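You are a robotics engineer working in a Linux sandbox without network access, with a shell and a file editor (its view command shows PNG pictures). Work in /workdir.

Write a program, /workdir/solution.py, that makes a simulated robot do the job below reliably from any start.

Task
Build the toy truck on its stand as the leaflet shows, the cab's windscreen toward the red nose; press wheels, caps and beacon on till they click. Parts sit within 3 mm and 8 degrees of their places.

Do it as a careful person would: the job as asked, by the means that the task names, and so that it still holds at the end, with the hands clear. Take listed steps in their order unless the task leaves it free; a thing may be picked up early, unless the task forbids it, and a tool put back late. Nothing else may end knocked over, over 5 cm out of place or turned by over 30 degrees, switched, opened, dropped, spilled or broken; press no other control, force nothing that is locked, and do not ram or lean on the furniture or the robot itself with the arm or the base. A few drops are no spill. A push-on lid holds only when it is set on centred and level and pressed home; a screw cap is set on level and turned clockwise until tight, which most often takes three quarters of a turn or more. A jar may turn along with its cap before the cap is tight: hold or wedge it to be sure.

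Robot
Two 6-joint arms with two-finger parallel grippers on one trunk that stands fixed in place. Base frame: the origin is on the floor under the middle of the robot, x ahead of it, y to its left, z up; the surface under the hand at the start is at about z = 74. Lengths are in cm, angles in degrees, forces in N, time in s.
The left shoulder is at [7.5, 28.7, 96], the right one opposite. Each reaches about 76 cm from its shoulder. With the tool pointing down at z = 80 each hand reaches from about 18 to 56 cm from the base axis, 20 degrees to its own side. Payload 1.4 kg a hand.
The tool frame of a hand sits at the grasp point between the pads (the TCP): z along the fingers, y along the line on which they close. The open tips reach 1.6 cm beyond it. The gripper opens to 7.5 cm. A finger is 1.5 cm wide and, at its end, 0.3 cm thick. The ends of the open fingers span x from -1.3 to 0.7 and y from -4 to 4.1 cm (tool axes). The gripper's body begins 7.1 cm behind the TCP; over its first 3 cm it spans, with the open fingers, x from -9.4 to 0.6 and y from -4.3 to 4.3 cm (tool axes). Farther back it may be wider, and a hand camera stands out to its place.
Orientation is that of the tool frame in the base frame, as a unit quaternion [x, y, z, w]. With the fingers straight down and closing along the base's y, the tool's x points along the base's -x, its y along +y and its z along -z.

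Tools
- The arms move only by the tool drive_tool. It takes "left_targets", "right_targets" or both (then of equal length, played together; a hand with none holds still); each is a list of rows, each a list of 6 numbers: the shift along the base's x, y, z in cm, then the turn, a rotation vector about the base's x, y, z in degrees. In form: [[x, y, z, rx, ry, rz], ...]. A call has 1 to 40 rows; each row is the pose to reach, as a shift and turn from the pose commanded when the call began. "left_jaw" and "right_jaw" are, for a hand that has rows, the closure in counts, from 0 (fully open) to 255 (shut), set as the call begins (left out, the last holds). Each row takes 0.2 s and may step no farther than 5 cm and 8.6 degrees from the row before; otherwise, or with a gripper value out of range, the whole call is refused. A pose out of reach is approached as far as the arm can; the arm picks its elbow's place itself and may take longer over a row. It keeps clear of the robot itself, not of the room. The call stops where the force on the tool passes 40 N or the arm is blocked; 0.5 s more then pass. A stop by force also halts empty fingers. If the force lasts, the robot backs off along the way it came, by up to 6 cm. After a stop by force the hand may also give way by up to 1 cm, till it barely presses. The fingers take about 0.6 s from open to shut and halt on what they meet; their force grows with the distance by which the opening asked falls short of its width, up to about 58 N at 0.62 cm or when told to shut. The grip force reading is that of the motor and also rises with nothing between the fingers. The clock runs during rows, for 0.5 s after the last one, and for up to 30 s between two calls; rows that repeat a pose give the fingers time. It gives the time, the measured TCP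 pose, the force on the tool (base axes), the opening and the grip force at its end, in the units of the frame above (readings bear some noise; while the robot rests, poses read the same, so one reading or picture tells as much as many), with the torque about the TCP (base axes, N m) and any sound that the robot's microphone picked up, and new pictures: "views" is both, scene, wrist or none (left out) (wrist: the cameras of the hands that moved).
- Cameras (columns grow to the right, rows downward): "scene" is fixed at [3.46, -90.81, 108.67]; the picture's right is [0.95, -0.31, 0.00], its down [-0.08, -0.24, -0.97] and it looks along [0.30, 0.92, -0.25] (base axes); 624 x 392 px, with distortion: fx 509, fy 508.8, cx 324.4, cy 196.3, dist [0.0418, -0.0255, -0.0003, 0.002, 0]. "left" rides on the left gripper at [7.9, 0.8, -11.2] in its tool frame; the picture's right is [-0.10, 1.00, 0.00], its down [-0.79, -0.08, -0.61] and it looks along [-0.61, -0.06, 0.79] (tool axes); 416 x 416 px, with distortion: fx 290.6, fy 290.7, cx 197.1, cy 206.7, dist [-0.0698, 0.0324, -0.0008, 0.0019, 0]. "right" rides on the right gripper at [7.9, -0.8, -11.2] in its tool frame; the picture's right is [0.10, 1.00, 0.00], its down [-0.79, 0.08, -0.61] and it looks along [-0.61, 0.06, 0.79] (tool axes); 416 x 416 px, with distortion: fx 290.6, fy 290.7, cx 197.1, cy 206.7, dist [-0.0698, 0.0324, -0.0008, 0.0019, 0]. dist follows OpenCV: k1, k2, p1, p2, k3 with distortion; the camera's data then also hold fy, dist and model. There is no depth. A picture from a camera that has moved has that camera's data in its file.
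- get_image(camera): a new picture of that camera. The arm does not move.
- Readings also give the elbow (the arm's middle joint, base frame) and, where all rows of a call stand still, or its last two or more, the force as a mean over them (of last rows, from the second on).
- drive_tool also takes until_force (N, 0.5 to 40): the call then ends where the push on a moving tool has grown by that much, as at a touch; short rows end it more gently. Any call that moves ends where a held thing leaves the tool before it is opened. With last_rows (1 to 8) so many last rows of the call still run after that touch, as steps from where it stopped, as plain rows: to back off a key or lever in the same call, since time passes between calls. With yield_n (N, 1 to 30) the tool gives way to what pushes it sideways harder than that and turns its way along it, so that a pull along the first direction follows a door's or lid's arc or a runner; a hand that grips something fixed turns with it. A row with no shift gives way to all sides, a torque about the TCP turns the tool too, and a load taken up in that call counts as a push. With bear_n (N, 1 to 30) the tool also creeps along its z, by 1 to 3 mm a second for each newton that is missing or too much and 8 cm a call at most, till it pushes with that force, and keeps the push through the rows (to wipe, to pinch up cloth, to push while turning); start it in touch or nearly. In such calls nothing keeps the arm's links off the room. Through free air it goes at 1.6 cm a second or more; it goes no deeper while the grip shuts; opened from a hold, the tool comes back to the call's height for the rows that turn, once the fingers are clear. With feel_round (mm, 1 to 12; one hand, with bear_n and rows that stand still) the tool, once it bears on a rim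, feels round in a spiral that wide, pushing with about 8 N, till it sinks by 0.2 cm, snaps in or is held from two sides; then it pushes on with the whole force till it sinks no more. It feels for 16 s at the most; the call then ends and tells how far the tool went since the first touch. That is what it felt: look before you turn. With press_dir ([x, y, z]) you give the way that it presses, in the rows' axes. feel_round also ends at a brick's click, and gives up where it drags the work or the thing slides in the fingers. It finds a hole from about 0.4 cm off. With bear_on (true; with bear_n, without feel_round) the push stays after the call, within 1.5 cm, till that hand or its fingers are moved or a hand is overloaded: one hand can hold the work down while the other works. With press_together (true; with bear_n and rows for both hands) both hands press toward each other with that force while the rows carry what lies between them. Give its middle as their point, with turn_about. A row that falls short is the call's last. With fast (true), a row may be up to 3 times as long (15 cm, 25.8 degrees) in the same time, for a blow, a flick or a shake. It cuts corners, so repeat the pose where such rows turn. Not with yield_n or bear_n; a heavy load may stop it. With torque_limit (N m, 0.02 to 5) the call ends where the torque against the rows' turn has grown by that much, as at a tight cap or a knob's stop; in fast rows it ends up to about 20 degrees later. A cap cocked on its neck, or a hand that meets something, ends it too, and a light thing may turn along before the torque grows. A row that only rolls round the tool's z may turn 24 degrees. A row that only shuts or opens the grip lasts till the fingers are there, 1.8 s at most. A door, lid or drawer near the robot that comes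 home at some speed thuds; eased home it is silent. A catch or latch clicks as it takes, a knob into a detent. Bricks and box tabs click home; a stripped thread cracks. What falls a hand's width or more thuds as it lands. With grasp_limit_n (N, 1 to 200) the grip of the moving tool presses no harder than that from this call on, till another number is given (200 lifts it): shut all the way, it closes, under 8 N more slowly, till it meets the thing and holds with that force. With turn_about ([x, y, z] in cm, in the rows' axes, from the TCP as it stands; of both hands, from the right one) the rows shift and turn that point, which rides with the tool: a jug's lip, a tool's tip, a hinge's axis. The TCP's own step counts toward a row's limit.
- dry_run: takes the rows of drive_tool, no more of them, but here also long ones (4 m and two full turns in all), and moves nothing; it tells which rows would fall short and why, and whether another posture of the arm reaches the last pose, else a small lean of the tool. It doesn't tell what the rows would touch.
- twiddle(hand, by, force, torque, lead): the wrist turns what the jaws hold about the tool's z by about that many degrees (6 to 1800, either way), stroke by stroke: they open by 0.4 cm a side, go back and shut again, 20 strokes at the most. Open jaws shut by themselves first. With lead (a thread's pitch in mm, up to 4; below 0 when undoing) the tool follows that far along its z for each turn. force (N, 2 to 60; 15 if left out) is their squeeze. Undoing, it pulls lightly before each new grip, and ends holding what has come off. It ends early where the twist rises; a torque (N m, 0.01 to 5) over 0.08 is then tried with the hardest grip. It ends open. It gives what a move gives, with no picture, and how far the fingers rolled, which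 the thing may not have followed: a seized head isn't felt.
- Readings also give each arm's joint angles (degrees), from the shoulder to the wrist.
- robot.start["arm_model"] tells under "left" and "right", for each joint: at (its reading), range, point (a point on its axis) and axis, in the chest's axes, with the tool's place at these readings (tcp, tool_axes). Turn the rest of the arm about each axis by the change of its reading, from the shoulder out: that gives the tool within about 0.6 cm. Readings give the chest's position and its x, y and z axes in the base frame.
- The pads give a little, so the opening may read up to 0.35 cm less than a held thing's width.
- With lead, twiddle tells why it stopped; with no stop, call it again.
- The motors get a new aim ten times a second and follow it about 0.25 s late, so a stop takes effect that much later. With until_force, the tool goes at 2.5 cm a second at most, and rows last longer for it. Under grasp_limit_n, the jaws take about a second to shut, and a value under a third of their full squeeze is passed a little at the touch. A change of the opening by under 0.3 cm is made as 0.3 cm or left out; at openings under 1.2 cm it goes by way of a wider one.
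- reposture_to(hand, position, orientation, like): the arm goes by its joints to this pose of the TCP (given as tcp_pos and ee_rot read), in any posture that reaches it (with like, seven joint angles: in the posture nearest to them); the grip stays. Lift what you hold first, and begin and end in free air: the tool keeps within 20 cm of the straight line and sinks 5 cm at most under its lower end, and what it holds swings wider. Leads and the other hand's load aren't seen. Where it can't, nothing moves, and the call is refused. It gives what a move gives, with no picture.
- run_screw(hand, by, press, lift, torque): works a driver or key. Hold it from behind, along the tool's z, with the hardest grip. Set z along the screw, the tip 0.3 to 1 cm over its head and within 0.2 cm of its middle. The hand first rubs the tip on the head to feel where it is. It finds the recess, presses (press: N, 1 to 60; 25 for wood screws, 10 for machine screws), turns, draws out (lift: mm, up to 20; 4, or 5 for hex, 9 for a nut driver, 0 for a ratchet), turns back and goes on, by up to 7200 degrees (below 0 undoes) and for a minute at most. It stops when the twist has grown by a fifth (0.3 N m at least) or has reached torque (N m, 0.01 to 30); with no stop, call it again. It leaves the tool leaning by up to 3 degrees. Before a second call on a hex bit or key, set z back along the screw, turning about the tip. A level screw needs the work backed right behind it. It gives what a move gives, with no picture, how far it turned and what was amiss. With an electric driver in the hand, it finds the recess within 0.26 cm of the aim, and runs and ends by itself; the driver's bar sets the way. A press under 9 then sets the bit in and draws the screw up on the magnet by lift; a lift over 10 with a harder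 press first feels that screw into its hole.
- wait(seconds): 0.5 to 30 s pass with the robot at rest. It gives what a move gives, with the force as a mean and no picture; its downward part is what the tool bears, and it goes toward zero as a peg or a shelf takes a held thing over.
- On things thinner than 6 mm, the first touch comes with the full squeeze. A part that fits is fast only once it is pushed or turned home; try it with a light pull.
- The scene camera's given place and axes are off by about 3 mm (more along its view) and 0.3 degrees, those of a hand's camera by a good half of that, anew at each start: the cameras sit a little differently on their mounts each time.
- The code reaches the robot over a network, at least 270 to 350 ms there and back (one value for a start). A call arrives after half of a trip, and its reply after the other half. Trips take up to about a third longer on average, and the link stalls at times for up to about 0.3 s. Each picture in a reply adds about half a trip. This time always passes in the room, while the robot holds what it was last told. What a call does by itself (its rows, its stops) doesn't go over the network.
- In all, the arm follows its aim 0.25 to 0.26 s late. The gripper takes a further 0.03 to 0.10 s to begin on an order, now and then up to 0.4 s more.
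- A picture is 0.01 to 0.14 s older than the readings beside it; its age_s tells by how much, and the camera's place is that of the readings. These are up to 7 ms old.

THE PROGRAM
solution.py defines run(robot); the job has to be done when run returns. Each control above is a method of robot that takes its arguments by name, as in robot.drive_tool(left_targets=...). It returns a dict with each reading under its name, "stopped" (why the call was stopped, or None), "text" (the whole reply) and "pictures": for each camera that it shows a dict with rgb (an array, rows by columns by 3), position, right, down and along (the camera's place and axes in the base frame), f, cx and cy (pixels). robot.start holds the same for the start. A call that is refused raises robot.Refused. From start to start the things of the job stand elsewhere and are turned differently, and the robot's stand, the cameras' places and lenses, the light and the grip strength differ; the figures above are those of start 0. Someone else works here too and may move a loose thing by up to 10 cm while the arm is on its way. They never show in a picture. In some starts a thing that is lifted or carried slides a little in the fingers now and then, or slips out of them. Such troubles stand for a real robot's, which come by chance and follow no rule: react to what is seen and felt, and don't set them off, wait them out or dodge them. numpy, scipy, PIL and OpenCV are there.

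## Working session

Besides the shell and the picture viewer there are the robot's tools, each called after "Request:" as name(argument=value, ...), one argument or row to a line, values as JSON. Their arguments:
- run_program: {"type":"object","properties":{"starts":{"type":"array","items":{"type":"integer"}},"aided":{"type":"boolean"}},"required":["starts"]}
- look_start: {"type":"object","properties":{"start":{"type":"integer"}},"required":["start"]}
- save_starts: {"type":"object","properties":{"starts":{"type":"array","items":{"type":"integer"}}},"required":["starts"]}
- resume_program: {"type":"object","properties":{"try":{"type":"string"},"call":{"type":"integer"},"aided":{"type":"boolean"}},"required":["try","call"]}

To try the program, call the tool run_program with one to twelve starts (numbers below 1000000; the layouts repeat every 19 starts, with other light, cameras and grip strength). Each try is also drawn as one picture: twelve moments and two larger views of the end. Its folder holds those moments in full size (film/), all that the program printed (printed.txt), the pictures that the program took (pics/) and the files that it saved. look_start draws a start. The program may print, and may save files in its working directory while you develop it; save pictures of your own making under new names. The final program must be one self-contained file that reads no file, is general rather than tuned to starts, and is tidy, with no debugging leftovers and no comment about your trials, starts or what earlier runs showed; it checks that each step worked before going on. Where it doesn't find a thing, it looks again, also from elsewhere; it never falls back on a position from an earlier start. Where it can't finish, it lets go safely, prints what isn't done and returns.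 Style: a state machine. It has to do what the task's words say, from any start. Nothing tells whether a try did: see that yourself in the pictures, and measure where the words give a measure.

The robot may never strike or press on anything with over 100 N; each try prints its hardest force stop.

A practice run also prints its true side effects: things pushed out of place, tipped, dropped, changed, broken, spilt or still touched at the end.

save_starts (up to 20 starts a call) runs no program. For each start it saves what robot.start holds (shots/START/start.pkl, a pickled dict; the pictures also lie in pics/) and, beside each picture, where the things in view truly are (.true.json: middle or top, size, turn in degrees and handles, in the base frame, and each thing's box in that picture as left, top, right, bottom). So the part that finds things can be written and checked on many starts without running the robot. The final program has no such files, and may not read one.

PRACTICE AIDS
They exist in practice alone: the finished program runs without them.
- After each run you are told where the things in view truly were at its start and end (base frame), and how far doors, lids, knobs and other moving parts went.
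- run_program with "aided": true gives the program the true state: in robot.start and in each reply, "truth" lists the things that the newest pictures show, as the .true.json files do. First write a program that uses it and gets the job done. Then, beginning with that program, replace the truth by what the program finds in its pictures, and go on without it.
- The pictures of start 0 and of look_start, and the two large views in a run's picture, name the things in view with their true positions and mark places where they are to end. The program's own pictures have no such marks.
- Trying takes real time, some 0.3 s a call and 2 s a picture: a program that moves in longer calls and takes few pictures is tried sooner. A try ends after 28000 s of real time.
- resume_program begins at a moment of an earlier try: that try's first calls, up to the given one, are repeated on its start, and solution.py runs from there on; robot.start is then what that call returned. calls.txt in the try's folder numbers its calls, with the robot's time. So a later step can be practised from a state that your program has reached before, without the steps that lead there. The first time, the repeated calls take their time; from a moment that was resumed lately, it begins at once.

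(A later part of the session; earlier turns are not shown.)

Request:
run_program(
  starts=[300,301,302,303,304,305,306,307,308,309,310,311],
  aided=false,
)

```text
start 300: the program ran to its end; ended at 1504 s after 491 calls; force stops 0; side effects: none; picture: runs/039_start300/film.png
truly, at the start (base frame, cm): drive motor middle [41.5, 22.5, 76.7], turned -177.0 degrees; drive motor middle [48.4, 5.9, 76.7], turned 76.0 degrees; drive motor middle [61.1, 25.7, 75.6], turned 154.0 degrees; drive motor middle [55.6, 6.8, 76.7], turned 159.0 degrees; spacer middle [25.8, -12.1, 74.6], turned 91.0 degrees; spacer middle [35.3, -28.7, 76.2], turned -116.0 degrees; spacer middle [41.0, -39.2, 76.2], turned 173.0 degrees; spacer middle [32.7, -48.4, 75.1], turned -128.0 degrees; truck deck middle [34.0, -8.5, 76.6], turned -91.0 degrees; truck cab middle [46.5, -26.5, 77.3], turned -174.0 degrees; battery pack middle [52.7, -29.2, 75.9], turned -159.0 degrees; bottle cap wheel middle [33.4, 29.2, 74.8], turned -118.0 degrees; bottle cap wheel middle [32.7, 19.6, 75.9], turned -124.0 degrees; bottle cap wheel middle [60.9, 18.8, 74.8], turned -114.0 degrees; bottle cap wheel middle [42.8, 17.1, 75.9], turned -76.0 degrees; post cap middle [40.3, -26.0, 75.8], turned -173.0 degrees
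truly, at the end (base frame, cm): drive motor middle [51.3, -4.4, 78.2], turned -90.0 degrees; drive motor middle [44.7, -4.3, 78.2], turned -91.0 degrees; drive motor middle [44.6, -12.6, 78.2], turned 90.0 degrees; spacer middle [46.0, -16.9, 78.2], turned -37.0 degrees; spacer middle [49.8, -16.9, 78.2], turned -150.0 degrees; truck deck middle [47.9, -8.5, 79.9], turned -90.0 degrees; truck cab middle [47.9, -13.2, 82.0], turned -90.0 degrees; battery pack middle [47.9, -5.0, 80.6], turned -90.0 degrees; bottle cap wheel middle [43.1, -14.7, 78.2], turned 90.0 degrees; bottle cap wheel middle [43.2, -2.3, 78.2], turned 90.0 degrees; bottle cap wheel middle [52.8, -2.3, 78.2], turned -90.0 degrees; bottle cap wheel middle [52.7, -14.7, 78.2], turned -90.0 degrees; post cap middle [49.8, -16.9, 80.5], turned -98.0 degrees; post cap middle [46.1, -0.1, 80.5], turned -84.0 degrees; post cap middle [46.0, -16.9, 80.5], turned -22.0 degrees; beacon middle [47.9, -13.2, 84.2], turned -18.0 degrees
Setback: the motor is not to be seen clearly.

start 301: the program ran to its end; ended at 1697 s after 551 calls; force stops 0; side effects: none; picture: runs/039_start301/film.png
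truly, at the start (base frame, cm): drive motor middle [49.5, 30.0, 76.7], turned -74.0 degrees; drive motor middle [53.8, 19.5, 76.7], turned -94.0 degrees; drive motor middle [60.1, 29.3, 76.7], turned -1.0 degrees; drive motor middle [60.1, 16.0, 76.7], turned 52.0 degrees; spacer middle [32.8, -5.5, 75.1], turned 106.0 degrees; spacer middle [32.7, -21.2, 75.1], turned -83.0 degrees; spacer middle [43.2, -24.5, 76.2], turned -128.0 degrees; spacer middle [51.3, -35.2, 75.1], turned -174.0 degrees; truck deck middle [39.0, 1.5, 76.6], turned -91.0 degrees; truck cab middle [50.2, -14.3, 77.3], turned -96.0 degrees; battery pack middle [58.8, -20.5, 75.9], turned -130.0 degrees; bottle cap wheel middle [37.9, 38.1, 74.8], turned 41.0 degrees; bottle cap wheel middle [40.3, 20.8, 75.9], turned 0.0 degrees; bottle cap wheel middle [53.4, 37.8, 74.8], turned -53.0 degrees; bottle cap wheel middle [47.8, 18.4, 75.9], turned -112.0 degrees; post cap middle [41.1, -19.1, 75.8], turned -48.0 degrees
truly, at the end (base frame, cm): drive motor middle [56.3, 5.7, 78.2], turned -90.0 degrees; drive motor middle [49.7, -2.6, 78.2], turned 90.0 degrees; drive motor middle [49.7, 5.7, 78.2], turned -90.0 degrees; drive motor middle [56.2, -2.6, 78.2], turned 90.0 degrees; spacer middle [51.0, -6.8, 78.2], turned 50.0 degrees; spacer middle [54.8, -6.9, 78.2], turned 4.0 degrees; truck deck middle [52.9, 1.6, 79.9], turned -90.0 degrees; truck cab middle [52.9, -3.0, 82.0], turned -90.0 degrees; battery pack middle [53.0, 5.2, 80.6], turned 90.0 degrees; bottle cap wheel middle [48.2, 7.8, 78.2], turned -90.0 degrees; bottle cap wheel middle [57.8, 7.7, 78.2], turned 90.0 degrees; bottle cap wheel middle [48.2, -4.6, 78.2], turned -90.0 degrees; bottle cap wheel middle [57.7,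 -4.7, 78.2], turned -90.0 degrees; post cap middle [51.0, -6.8, 80.5], turned 59.0 degrees; post cap middle [51.1, 10.0, 80.5], turned 135.0 degrees; post cap middle [54.9, 9.9, 80.5], turned 12.0 degrees

start 302: the program ran to its end; ended at 1657 s after 539 calls; force stops 0; side effects: none; picture: runs/039_start302/film.png
truly, at the start (base frame, cm): drive motor middle [49.1, 33.8, 75.6], turned 25.0 degrees; drive motor middle [37.2, 22.8, 76.7], turned -162.0 degrees; drive motor middle [63.0, 27.0, 76.7], turned -178.0 degrees; drive motor middle [60.2, 14.5, 76.7], turned -85.0 degrees; spacer middle [33.6, -24.6, 76.2], turned -109.0 degrees; spacer middle [42.0, -24.9, 76.2], turned -23.0 degrees; spacer middle [40.9, -32.4, 76.2], turned -72.0 degrees; spacer middle [53.3, -31.2, 76.2], turned -179.0 degrees; truck deck middle [39.0, -3.5, 76.6], turned -91.0 degrees; truck cab middle [57.1, -24.6, 77.3], turned -33.0 degrees; battery pack middle [46.2, -23.7, 75.9], turned -92.0 degrees; bottle cap wheel middle [34.7, 28.9, 75.9], turned -107.0 degrees; bottle cap wheel middle [39.1, 13.6, 75.9], turned -37.0 degrees; bottle cap wheel middle [48.4, 26.2, 75.9], turned -118.0 degrees; bottle cap wheel middle [46.8, 11.3, 75.9], turned 35.0 degrees; post cap middle [38.7, -26.2, 75.8], turned -52.0 degrees
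truly, at the end (base frame, cm): drive motor middle [49.8, 0.8, 78.2], turned -92.0 degrees; drive motor middle [49.5, -7.5, 78.2], turned 89.0 degrees; drive motor middle [56.1, -7.7, 78.2], turned 88.0 degrees; drive motor middle [56.4, 0.6, 78.2], turned -92.0 degrees; spacer middle [55.2, 4.8, 78.2], turned -12.0 degrees; spacer middle [50.8, -11.8, 78.2], turned -1.0 degrees; spacer middle [54.6, -11.9, 78.2], turned -173.0 degrees; truck deck middle [52.9, -3.4, 79.9], turned -92.0 degrees; truck cab middle [52.8, -8.0, 82.0], turned -92.0 degrees; battery pack middle [53.1, 0.2, 80.6], turned -92.0 degrees; bottle cap wheel middle [57.6, -9.8, 78.2], turned -92.0 degrees; bottle cap wheel middle [48.4, 2.9, 78.2], turned -92.0 degrees; bottle cap wheel middle [58.0, 2.6, 78.2], turned -92.0 degrees; bottle cap wheel middle [48.0, -9.5, 78.2], turned -91.0 degrees; post cap middle [50.8, -11.8, 80.5], turned 86.0 degrees; post cap middle [51.4, 5.0, 80.5], turned -127.0 degrees

start 303: the program ran to its end; ended at 1529 s after 496 calls; force stops 0; side effects: none; picture: runs/039_start303/film.png
truly, at the start (base frame, cm): drive motor middle [33.7, 29.5, 75.6], turned 28.0 degrees; drive motor middle [43.9, 9.5, 76.7], turned -94.0 degrees; drive motor middle [56.6, 19.0, 75.6], turned -54.0 degrees; drive motor middle [50.2, 9.5, 76.7], turned -85.0 degrees; spacer middle [53.4, -18.4, 76.2], turned -18.0 degrees; spacer middle [22.7, -25.4, 75.1], turned 78.0 degrees; spacer middle [41.4, -31.8, 76.2], turned 21.0 degrees; spacer middle [23.9, -44.8, 75.1], turned -9.0 degrees; truck deck middle [29.0, -8.5, 76.6], turned -91.0 degrees; truck cab middle [39.5, -24.1, 77.3], turned 65.0 degrees; battery pack middle [28.4, -27.0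, 75.9], turned -68.0 degrees; bottle cap wheel middle [27.8, 21.9, 75.9], turned 98.0 degrees; bottle cap wheel middle [38.4, 7.1, 75.9], turned 173.0 degrees; bottle cap wheel middle [49.1, 29.6, 74.8], turned 177.0 degrees; bottle cap wheel middle [37.9, 16.8, 75.9], turned 127.0 degrees; post cap middle [23.7, -28.4, 75.8], turned -37.0 degrees
truly, at the end (base frame, cm): drive motor middle [39.6, -4.4, 78.2], turned -88.0 degrees; drive motor middle [46.2, -4.2, 78.2], turned -88.0 degrees; drive motor middle [39.8, -12.7, 78.2], turned 92.0 degrees; spacer middle [41.3, -16.9, 78.2], turned 103.0 degrees; truck deck middle [43.0, -8.4, 79.9], turned -88.0 degrees; truck cab middle [43.2, -13.0, 82.0], turned -88.0 degrees; battery pack middle [43.0, -4.8, 80.6], turned -89.0 degrees; bottle cap wheel middle [38.4, -14.8, 78.2], turned 92.0 degrees; bottle cap wheel middle [38.1, -2.4, 78.2], turned -88.0 degrees; bottle cap wheel middle [47.6, -2.1, 78.2], turned 92.0 degrees; post cap middle [44.7, 0.0, 80.5], turned 120.0 degrees; post cap middle [41.3, -16.9, 80.5], turned -12.0 degrees; post cap middle [40.9, -0.1, 80.5], turned -97.0 degrees; beacon middle [43.2, -13.0, 84.2], turned 133.0 degrees; red plug middle [46.9, 37.6, 74.6], turned -1.0 degrees; red lead middle [49.0, 45.8, 74.3]

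start 304: the program ran to its end; ended at 1808 s after 561 calls; force stops 0; side effects: none; picture: runs/039_start304/film.png
truly, at the start (base frame, cm): drive motor middle [36.8, 27.0, 76.7], turned -163.0 degrees; drive motor middle [45.0, 12.2, 76.7], turned 100.0 degrees; drive motor middle [55.2, 33.3, 75.6], turned 73.0 degrees; drive motor middle [50.2, 14.5, 76.7], turned -85.0 degrees; spacer middle [21.6, -25.3, 74.6], turned 93.0 degrees; spacer middle [23.7, -21.1, 76.2], turned 123.0 degrees; spacer middle [41.7, -39.2, 75.1], turned 164.0 degrees; spacer middle [42.7, -28.6, 76.2], turned -95.0 degrees; truck deck middle [29.0, -3.5, 76.6], turned -91.0 degrees; truck cab middle [48.2, -35.5, 77.3], turned 166.0 degrees; battery pack middle [31.9, -18.9, 75.9], turned 12.0 degrees; bottle cap wheel middle [26.7, 21.5, 75.9], turned -105.0 degrees; bottle cap wheel middle [24.2, 11.0, 75.9], turned 102.0 degrees; bottle cap wheel middle [36.5, 34.7, 74.8], turned -60.0 degrees; bottle cap wheel middle [35.8, 16.0, 75.9], turned -90.0 degrees; post cap middle [55.7, -9.7, 74.9], turned 34.0 degrees
truly, at the end (base frame, cm): drive motor middle [39.7, 0.8, 78.2], turned -90.0 degrees; drive motor middle [46.3, -7.6, 78.2], turned 89.0 degrees; drive motor middle [39.7, -7.5, 78.2], turned 90.0 degrees; drive motor middle [46.3, 0.7, 78.2], turned -90.0 degrees; spacer middle [41.1, -11.8, 78.2], turned -121.0 degrees; spacer middle [44.8, -11.9, 78.2], turned -123.0 degrees; truck deck middle [43.0, -3.4, 79.9], turned -90.0 degrees; truck cab middle [43.0, -8.1, 82.0], turned -90.0 degrees; battery pack middle [43.0, 0.2, 80.6], turned 90.0 degrees; bottle cap wheel middle [47.8, -9.6, 78.2], turned -91.0 degrees; bottle cap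 wheel middle [38.3, 2.8, 78.2], turned 90.0 degrees; bottle cap wheel middle [38.2, -9.6, 78.2], turned -90.0 degrees; bottle cap wheel middle [47.8, 2.7, 78.2], turned -90.0 degrees; post cap middle [44.9, 5.0, 80.5], turned 46.0 degrees; post cap middle [44.9, -11.8, 80.5], turned 136.0 degrees; post cap middle [41.1, -11.8, 80.5], turned -23.0 degrees

start 305: the program ran to its end; ended at 1637 s after 538 calls; force stops 0; side effects: none; picture: runs/039_start305/film.png
truly, at the start (base frame, cm): drive motor middle [60.1, 17.6, 75.6], turned 81.0 degrees; drive motor middle [32.1, 23.6, 75.1], turned 180.0 degrees; drive motor middle [50.2, 22.8, 75.6], turned 157.0 degrees; drive motor middle [46.7, 2.0, 76.7], turned 19.0 degrees; spacer middle [34.4, -29.2, 76.2], turned -18.0 degrees; spacer middle [27.2, -14.7, 74.6], turned -96.0 degrees; spacer middle [36.4, -49.8, 75.1], turned -151.0 degrees; spacer middle [44.4, -49.8, 75.1], turned -138.0 degrees; truck deck middle [34.0, -13.5, 76.6], turned -91.0 degrees; truck cab middle [28.8, -31.9, 77.3], turned 14.0 degrees; battery pack middle [54.8, -30.8, 75.9], turned -90.0 degrees; bottle cap wheel middle [30.5, 15.8, 75.9], turned -144.0 degrees; bottle cap wheel middle [29.2, 8.0, 75.9], turned -18.0 degrees; bottle cap wheel middle [40.0, 18.4, 75.9], turned 14.0 degrees; bottle cap wheel middle [39.3, 7.9, 75.9], turned -15.0 degrees; post cap middle [54.1, -35.5, 75.8], turned 173.0 degrees
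truly, at the end (base frame, cm): drive motor middle [51.4, -17.6, 78.2], turned 91.0 degrees; drive motor middle [51.3, -9.3, 78.2], turned -89.0 degrees; drive motor middle [44.7, -9.4, 78.2], turned -89.0 degrees; drive motor middle [44.8, -17.7, 78.2], turned 91.0 degrees; spacer middle [49.8, -5.0, 78.2], turned 29.0 degrees; spacer middle [50.1, -21.9, 78.2], turned -126.0 degrees; spacer middle [46.3, -21.9, 78.2], turned -166.0 degrees; truck deck middle [48.0, -13.5, 79.9], turned -89.0 degrees; truck cab middle [48.1, -18.1, 82.0], turned -89.0 degrees; battery pack middle [48.0, -9.9, 80.6], turned 91.0 degrees; bottle cap wheel middle [43.2, -7.3, 78.2], turned 91.0 degrees; bottle cap wheel middle [52.7, -7.2, 78.2], turned 91.0 degrees; bottle cap wheel middle [52.9, -19.6, 78.2], turned 91.0 degrees; bottle cap wheel middle [43.3, -19.8, 78.2], turned -89.0 degrees; post cap middle [46.0, -5.1, 80.5], turned -72.0 degrees; post cap middle [50.1, -21.8, 80.5], turned -69.0 degrees
Setback: the wheel slipped out of the fingers.

start 306: the program ran to its end; ended at 1435 s after 485 calls; force stops 0; side effects: none; picture: runs/039_start306/film.png
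truly, at the start (base frame, cm): drive motor middle [40.5, 22.4, 76.7], turned -156.0 degrees; drive motor middle [38.9, 9.5, 76.7], turned -94.0 degrees; drive motor middle [49.5, 22.6, 76.4], turned -17.0 degrees; drive motor middle [45.5, 7.1, 76.7], turned 49.0 degrees; spacer middle [24.8, -29.3, 76.2], turned 28.0 degrees; spacer middle [20.4, -34.1, 76.2], turned -113.0 degrees; spacer middle [39.2, -42.3, 76.2], turned -151.0 degrees; truck deck middle [24.0, -8.5, 76.6], turned -91.0 degrees; truck cab middle [32.6, -28.9, 77.3], turned -172.0 degrees; battery pack middle [44.0, -32.0, 75.9], turned -84.0 degrees; bottle cap wheel middle [23.9, 28.3, 74.8], turned -140.0 degrees; bottle cap wheel middle [22.3, 6.4, 75.9], turned -166.0 degrees; bottle cap wheel middle [34.0, 28.9, 74.8], turned -85.0 degrees; bottle cap wheel middle [30.8, 11.0, 75.9], turned -90.0 degrees; post cap middle [21.9, -21.7, 75.8], turned -155.0 degrees; post cap middle [39.1, -25.8, 75.8], turned 131.0 degrees
truly, at the end (base frame, cm): drive motor middle [34.7, -12.7, 78.2], turned 90.0 degrees; drive motor middle [41.4, -4.4, 78.2], turned -89.0 degrees; drive motor middle [34.7, -4.4, 78.2], turned -90.0 degrees; spacer middle [36.1, -16.9, 78.2], turned 110.0 degrees; spacer middle [39.9, -17.0, 78.2], turned -124.0 degrees; spacer middle [40.0, -0.1, 78.2], turned -111.0 degrees; truck deck middle [38.0, -8.5, 79.9], turned -90.0 degrees; truck cab middle [38.0, -13.1, 82.0], turned -90.0 degrees; battery pack middle [38.0, -4.9, 80.6], turned -90.0 degrees; bottle cap wheel middle [33.3, -2.3, 78.2], turned 90.0 degrees; bottle cap wheel middle [42.8, -14.7, 78.2], turned -90.0 degrees; bottle cap wheel middle [33.2, -14.8, 78.2], turned 90.0 degrees; bottle cap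 wheel middle [42.8, -2.3, 78.2], turned 91.0 degrees; post cap middle [40.0, -0.1, 80.5], turned -163.0 degrees; post cap middle [36.1, -16.9, 80.5], turned 165.0 degrees; post cap middle [39.9, -16.9, 80.5], turned 153.0 degrees
Setback: the left hand was held up.

start 307: the program ran to its end; ended at 1415 s after 469 calls; force stops 0; side effects: none; picture: runs/039_start307/film.png
truly, at the start (base frame, cm): drive motor middle [46.8, 33.3, 76.7], turned 156.0 degrees; drive motor middle [45.2, 17.8, 76.7], turned -173.0 degrees; drive motor middle [41.0, 39.1, 75.6], turned 28.0 degrees; drive motor middle [29.1, 20.9, 76.7], turned -98.0 degrees; spacer middle [44.9, -23.4, 76.2], turned -4.0 degrees; spacer middle [43.7, -19.7, 76.2], turned -149.0 degrees; spacer middle [33.0, -34.2, 75.1], turned 130.0 degrees; spacer middle [25.7, -29.5, 76.2], turned -63.0 degrees; truck deck middle [24.0, 1.5, 76.6], turned -91.0 degrees; truck cab middle [33.0, -19.7, 77.3], turned 115.0 degrees; battery pack middle [47.9, -11.1, 75.9], turned -66.0 degrees; bottle cap wheel middle [24.2, 38.6, 74.8], turned 0.0 degrees; bottle cap wheel middle [22.4, 16.2, 75.9], turned 75.0 degrees; bottle cap wheel middle [31.1, 34.4, 75.9], turned -70.0 degrees; bottle cap wheel middle [21.1, 31.4, 75.9], turned -26.0 degrees; post cap middle [36.0, -14.0, 75.8], turned 86.0 degrees
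truly, at the end (base frame, cm): drive motor middle [41.3, 5.7, 78.2], turned -90.0 degrees; drive motor middle [34.7, -2.7, 78.2], turned 90.0 degrees; drive motor middle [41.3, -2.6, 78.2], turned 90.0 degrees; drive motor middle [34.7, 5.7, 78.2], turned -90.0 degrees; spacer middle [39.9, -6.9, 78.2], turned 7.0 degrees; spacer middle [36.0, -6.9, 78.2], turned -69.0 degrees; spacer middle [36.1, 9.9, 78.2], turned -138.0 degrees; truck deck middle [38.0, 1.6, 79.9], turned -90.0 degrees; truck cab middle [38.0, -3.1, 82.0], turned -90.0 degrees; battery pack middle [38.0, 5.1, 80.6], turned 90.0 degrees; bottle cap wheel middle [33.2, -4.7, 78.2], turned 90.0 degrees; bottle cap wheel middle [33.2, 7.8, 78.2], turned -90.0 degrees; bottle cap wheel middle [42.8, 7.7, 78.2], turned -90.0 degrees; bottle cap wheel middle [42.8, -4.7, 78.2], turned -90.0 degrees; post cap middle [36.1, -6.9, 80.5], turned 147.0 degrees; post cap middle [36.1, 9.9, 80.5], turned 141.0 degrees

start 308: the program ran to its end; ended at 1721 s after 563 calls; force stops 0; side effects: none; picture: runs/039_start308/film.png
truly, at the start (base frame, cm): drive motor middle [38.0, 28.0, 75.6], turned -156.0 degrees; drive motor middle [45.2, 6.0, 76.7], turned 92.0 degrees; drive motor middle [49.1, 19.9, 76.7], turned 117.0 degrees; drive motor middle [50.3, 9.3, 76.7], turned -118.0 degrees; spacer middle [24.4, -23.9, 76.2], turned -177.0 degrees; spacer middle [47.7, -40.2, 76.2], turned -101.0 degrees; spacer middle [27.3, -44.4, 75.1], turned -34.0 degrees; spacer middle [27.7, -34.8, 76.2], turned -86.0 degrees; truck deck middle [29.0, -8.5, 76.6], turned -91.0 degrees; truck cab middle [49.6, -24.8, 77.3], turned 150.0 degrees; battery pack middle [49.0, -32.0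, 75.9], turned -84.0 degrees; bottle cap wheel middle [28.0, 20.0, 75.9], turned -90.0 degrees; bottle cap wheel middle [24.5, 28.0, 74.8], turned 38.0 degrees; bottle cap wheel middle [34.4, 19.3, 75.9], turned -57.0 degrees; bottle cap wheel middle [38.0, 10.0, 75.9], turned 28.0 degrees; post cap middle [22.1, -31.3, 74.6], turned -90.0 degrees
truly, at the end (base frame, cm): drive motor middle [39.8, -12.6, 78.2], turned 91.0 degrees; drive motor middle [46.4, -12.6, 78.2], turned 91.0 degrees; drive motor middle [39.7, -4.3, 78.2], turned -90.0 degrees; drive motor middle [46.3, -4.3, 78.2], turned -89.0 degrees; spacer middle [41.2, -16.9, 78.2], turned -85.0 degrees; spacer middle [45.0, -16.9, 78.2], turned 73.0 degrees; truck deck middle [43.1, -8.4, 79.9], turned -89.0 degrees; bottle cap wheel middle [47.8, -2.2, 78.2], turned -90.0 degrees; bottle cap wheel middle [38.2, -2.3, 78.2], turned -90.0 degrees; bottle cap wheel middle [38.3, -14.7, 78.2], turned 91.0 degrees; bottle cap wheel middle [47.9, -14.6, 78.2], turned 91.0 degrees; post cap middle [41.0, -0.1, 80.5], turned 52.0 degrees; post cap middle [45.0, -16.8, 80.5], turned -65.0 degrees; red lead middle [49.0, 45.8, 74.3]; duster middle [54.9, -60.3, 75.7], its own corners [[49.4, -58.3, 74.3], [52.6, -67.1, 74.3], [65.3, -68.0, 74.3], [56.5, -45.2, 74.6]], 46% lying open
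Setback: the wheel does not go in.
Setback: the spacer slipped out of the fingers.

start 309: the program ran to its end; ended at 1982 s after 644 calls; force stops 1, the hardest at 40 N; side effects: none; picture: runs/039_start309/film.png
truly, at the start (base frame, cm): drive motor middle [49.8, 39.8, 75.6], turned -157.0 degrees; drive motor middle [46.6, 16.1, 76.7], turned -176.0 degrees; drive motor middle [40.2, 32.9, 76.7], turned -107.0 degrees; drive motor middle [60.3, 19.3, 76.7], turned 64.0 degrees; spacer middle [38.0, 13.9, 76.2], turned -69.0 degrees; spacer middle [35.6, -11.5, 76.2], turned 48.0 degrees; spacer middle [34.2, -29.1, 76.2], turned -142.0 degrees; spacer middle [38.8, -32.3, 76.2], turned 31.0 degrees; truck deck middle [39.0, 1.5, 76.6], turned -91.0 degrees; truck cab middle [51.7, -18.6, 77.3], turned -174.0 degrees; battery pack middle [44.9, -19.2, 75.9], turned 36.0 degrees; bottle cap wheel middle [33.0, 32.8, 75.7], turned 123.0 degrees; bottle cap wheel middle [35.1, 23.4, 75.9], turned -72.0 degrees; bottle cap wheel middle [49.6, 30.2, 75.9], turned -7.0 degrees; bottle cap wheel middle [45.8, 21.0, 75.9], turned -90.0 degrees; post cap middle [35.4, -19.6, 75.8], turned -67.0 degrees
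truly, at the end (base frame, cm): drive motor middle [49.7, -2.5, 78.2], turned 88.0 degrees; drive motor middle [56.4, 5.6, 78.2], turned -91.0 degrees; drive motor middle [56.2, -2.7, 78.2], turned 88.0 degrees; drive motor middle [49.8, 5.7, 78.2], turned -91.0 degrees; spacer middle [51.0, -6.8, 78.2], turned -113.0 degrees; spacer middle [54.7, -6.9, 78.2], turned -100.0 degrees; truck deck middle [53.0, 1.5, 79.9], turned -91.0 degrees; truck cab middle [53.0, -3.1, 82.0], turned -91.0 degrees; battery pack middle [53.0, 5.1, 80.6], turned 89.0 degrees; bottle cap wheel middle [58.0, 7.7, 78.2], turned -91.0 degrees; bottle cap wheel middle [48.4, 7.8, 78.2], turned -91.0 degrees; bottle cap wheel middle [48.1, -4.5, 78.2], turned -92.0 degrees; bottle cap wheel middle [57.7, -4.8, 78.2], turned -92.0 degrees; post cap middle [54.8, -6.9, 80.5], turned 151.0 degrees; post cap middle [55.1, 9.9, 80.5], turned 31.0 degrees; post cap middle [51.0, -6.8, 80.5], turned 177.0 degrees
Setback: the spacer does not sit in its place.
Setback: the cap is not to be seen clearly.
Setback: the cap is not to be seen clearly.
Setback: the beacon does not go in.
Setback: the cab may have left its place.

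start 310: the program ran to its end; ended at 1854 s after 582 calls; force stops 0; side effects: none; picture: runs/039_start310/film.png
truly, at the start (base frame, cm): drive motor middle [63.1, 34.0, 76.7], turned -5.0 degrees; drive motor middle [57.8, 27.6, 76.7], turned 163.0 degrees; drive motor middle [60.5, 42.6, 76.2], turned 88.0 degrees; drive motor middle [37.5, 25.9, 76.7], turned 143.0 degrees; spacer middle [56.0, -11.4, 76.2], turned -157.0 degrees; spacer middle [34.7, -12.5, 76.2], turned 102.0 degrees; spacer middle [47.6, -27.3, 76.2], turned 14.0 degrees; spacer middle [40.2, -26.5, 76.2], turned -155.0 degrees; truck deck middle [39.0, 6.5, 76.6], turned -91.0 degrees; truck cab middle [48.8, -12.2, 77.3], turned -178.0 degrees; battery pack middle [59.0, -17.0, 75.9], turned -84.0 degrees; bottle cap wheel middle [37.3, 36.5, 75.9], turned 12.0 degrees; bottle cap wheel middle [38.4, 42.6, 74.8], turned 174.0 degrees; bottle cap wheel middle [47.3, 39.8, 75.9], turned -134.0 degrees; bottle cap wheel middle [45.8, 26.0, 75.9], turned -90.0 degrees; post cap middle [31.4, -15.5, 74.7], turned -73.0 degrees
truly, at the end (base frame, cm): drive motor middle [49.7, 2.5, 78.2], turned 89.0 degrees; drive motor middle [49.7, 10.8, 78.2], turned -91.0 degrees; drive motor middle [56.3, 10.7, 78.2], turned -90.0 degrees; spacer middle [54.8, -1.8, 78.2], turned -155.0 degrees; spacer middle [51.0, -1.8, 78.2], turned -103.0 degrees; truck deck middle [53.0, 6.6, 79.9], turned -90.0 degrees; truck cab middle [52.9, 2.0, 82.0], turned -91.0 degrees; battery pack middle [53.0, 10.2, 80.6], turned -90.0 degrees; bottle cap wheel middle [48.1, 0.5, 78.2], turned 89.0 degrees; bottle cap wheel middle [48.2, 12.8, 78.2], turned 89.0 degrees; bottle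 cap wheel middle [57.7, 0.3, 78.2], turned -90.0 degrees; post cap middle [51.1, 15.0, 80.5], turned -47.0 degrees; post cap middle [54.8, -1.8, 80.5], turned 179.0 degrees; post cap middle [51.0, -1.8, 80.5], turned -152.0 degrees; beacon middle [52.9, 2.0, 84.2], turned 8.0 degrees
Setback: the cap did not click.

start 311: the program ran to its end; ended at 1512 s after 501 calls; force stops 0; side effects: none; picture: runs/039_start311/film.png
truly, at the start (base frame, cm): drive motor middle [44.8, 28.2, 76.7], turned -83.0 degrees; drive motor middle [37.5, 16.3, 76.7], turned -147.0 degrees; drive motor middle [26.3, 38.8, 75.6], turned 91.0 degrees; drive motor middle [45.2, 19.5, 76.7], turned -85.0 degrees; spacer middle [30.9, -15.2, 76.2], turned 141.0 degrees; spacer middle [32.1, -33.2, 75.1], turned -65.0 degrees; spacer middle [20.8, -33.9, 75.1], turned 102.0 degrees; truck deck middle [24.0, 1.5, 76.6], turned -91.0 degrees; truck cab middle [36.5, -16.5, 77.3], turned -174.0 degrees; battery pack middle [44.9, -16.2, 75.9], turned -89.0 degrees; bottle cap wheel middle [18.7, 35.2, 75.9], turned 147.0 degrees; bottle cap wheel middle [20.8, 18.3, 75.9], turned -107.0 degrees; bottle cap wheel middle [38.3, 38.8, 74.8], turned -149.0 degrees; bottle cap wheel middle [38.6, 27.0, 75.9], turned -28.0 degrees; post cap middle [33.5, -21.5, 75.8], turned -132.0 degrees; post cap middle [40.6, -16.3, 75.8], turned 179.0 degrees
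truly, at the end (base frame, cm): drive motor middle [41.2, -2.6, 78.2], turned 90.0 degrees; drive motor middle [34.7, -2.5, 78.2], turned 90.0 degrees; drive motor middle [34.6, 5.7, 78.2], turned -90.0 degrees; drive motor middle [41.2, 5.7, 78.2], turned -90.0 degrees; truck deck middle [37.9, 1.6, 79.9], turned -90.0 degrees; truck cab middle [37.9, -3.1, 82.0], turned -90.0 degrees; battery pack middle [37.9, 5.2, 80.6], turned -90.0 degrees; bottle cap wheel middle [42.7, -4.7, 78.2], turned -90.0 degrees; bottle cap wheel middle [33.2, -4.6, 78.2], turned -90.0 degrees; bottle cap wheel middle [33.1, 7.8, 78.2], turned 90.0 degrees; bottle cap wheel middle [42.7, 7.8, 78.2], turned -90.0 degrees; post cap middle [39.9, 10.0, 80.5], turned -179.0 degrees; post cap middle [39.8, -6.8, 80.5], turned -163.0 degrees; post cap middle [36.0, -6.8, 80.5], turned 68.0 degrees; post cap middle [36.1, 10.0, 80.5], turned -92.0 degrees; beacon middle [37.9, -3.1, 84.2], turned 0.0 degrees
```

```bash
cd /workdir && ls runs/039_start308 runs/039_start308/film && ls runs/039_start308/pics | tail -8 && for s in 300 301 302 303 304 305 306 307 308 309 310 311; do echo "== $s"; cat runs/039_start$s/printed.txt; done
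cat > mont.py <<'E'
import sys,glob,cv2,numpy as np
run=sys.argv[1]; starts=sys.argv[2:]
rows=[]
for s in starts:
    d='runs/%s_start%s'%(run,s)
    p=sorted(glob.glob(d+'/pics/*.png'),key=lambda f:int(f.split('/')[-1].split('_')[0]))
    p=[f for f in p if 'scene' not in f][-2:]
    f=sorted(glob.glob(d+'/film/11_*.png'))[:1]
    ims=[cv2.imread(x) for x in p+f]
    ims=[cv2.resize(i,(int(i.shape[1]*416/i.shape[0]),416)) for i in ims]
    r=np.hstack(ims); cv2.putText(r,s,(5,25),0,0.9,(0,0,255),2); rows.append(r)
w=max(r.shape[1] for r in rows)
cv2.imwrite('v/m_%s.png'%starts[0],np.vstack([np.pad(r,((0,0),(0,w-r.shape[1]),(0,0))) for r in rows]))
E
python3 mont.py 039 300 301 302; python3 mont.py 039 303 304 305; python3 mont.py 039 306 307 308; python3 mont.py 039 309 310 311
```

```text
runs/039_start308:
calls.txt
film
film.png
pics
printed.txt
solution.py

runs/039_start308/film:
00_0s.png
01_62s.png
02_102s.png
03_181s.png
04_265s.png
05_420s.png
06_589s.png
07_860s.png
08_1009s.png
09_1245s.png
10_1459s.png
11_1721s.png
618_right.json
618_right.png
622_right.json
622_right.png
623_right.json
623_right.png
624_right.json
624_right.png
== 300
Setback: the motor is not to be seen clearly.
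== 301
== 302
== 303
== 304
== 305
Setback: the wheel slipped out of the fingers.
== 306
Setback: the left hand was held up.
== 307
== 308
Setback: the wheel does not go in.
Setback: the spacer slipped out of the fingers.
== 309
Setback: the spacer does not sit in its place.
Setback: the cap is not to be seen clearly.
Setback: the cap is not to be seen clearly.
Setback: the beacon does not go in.
Setback: the cab may have left its place.
== 310
Setback: the cap did not click.
== 311
```

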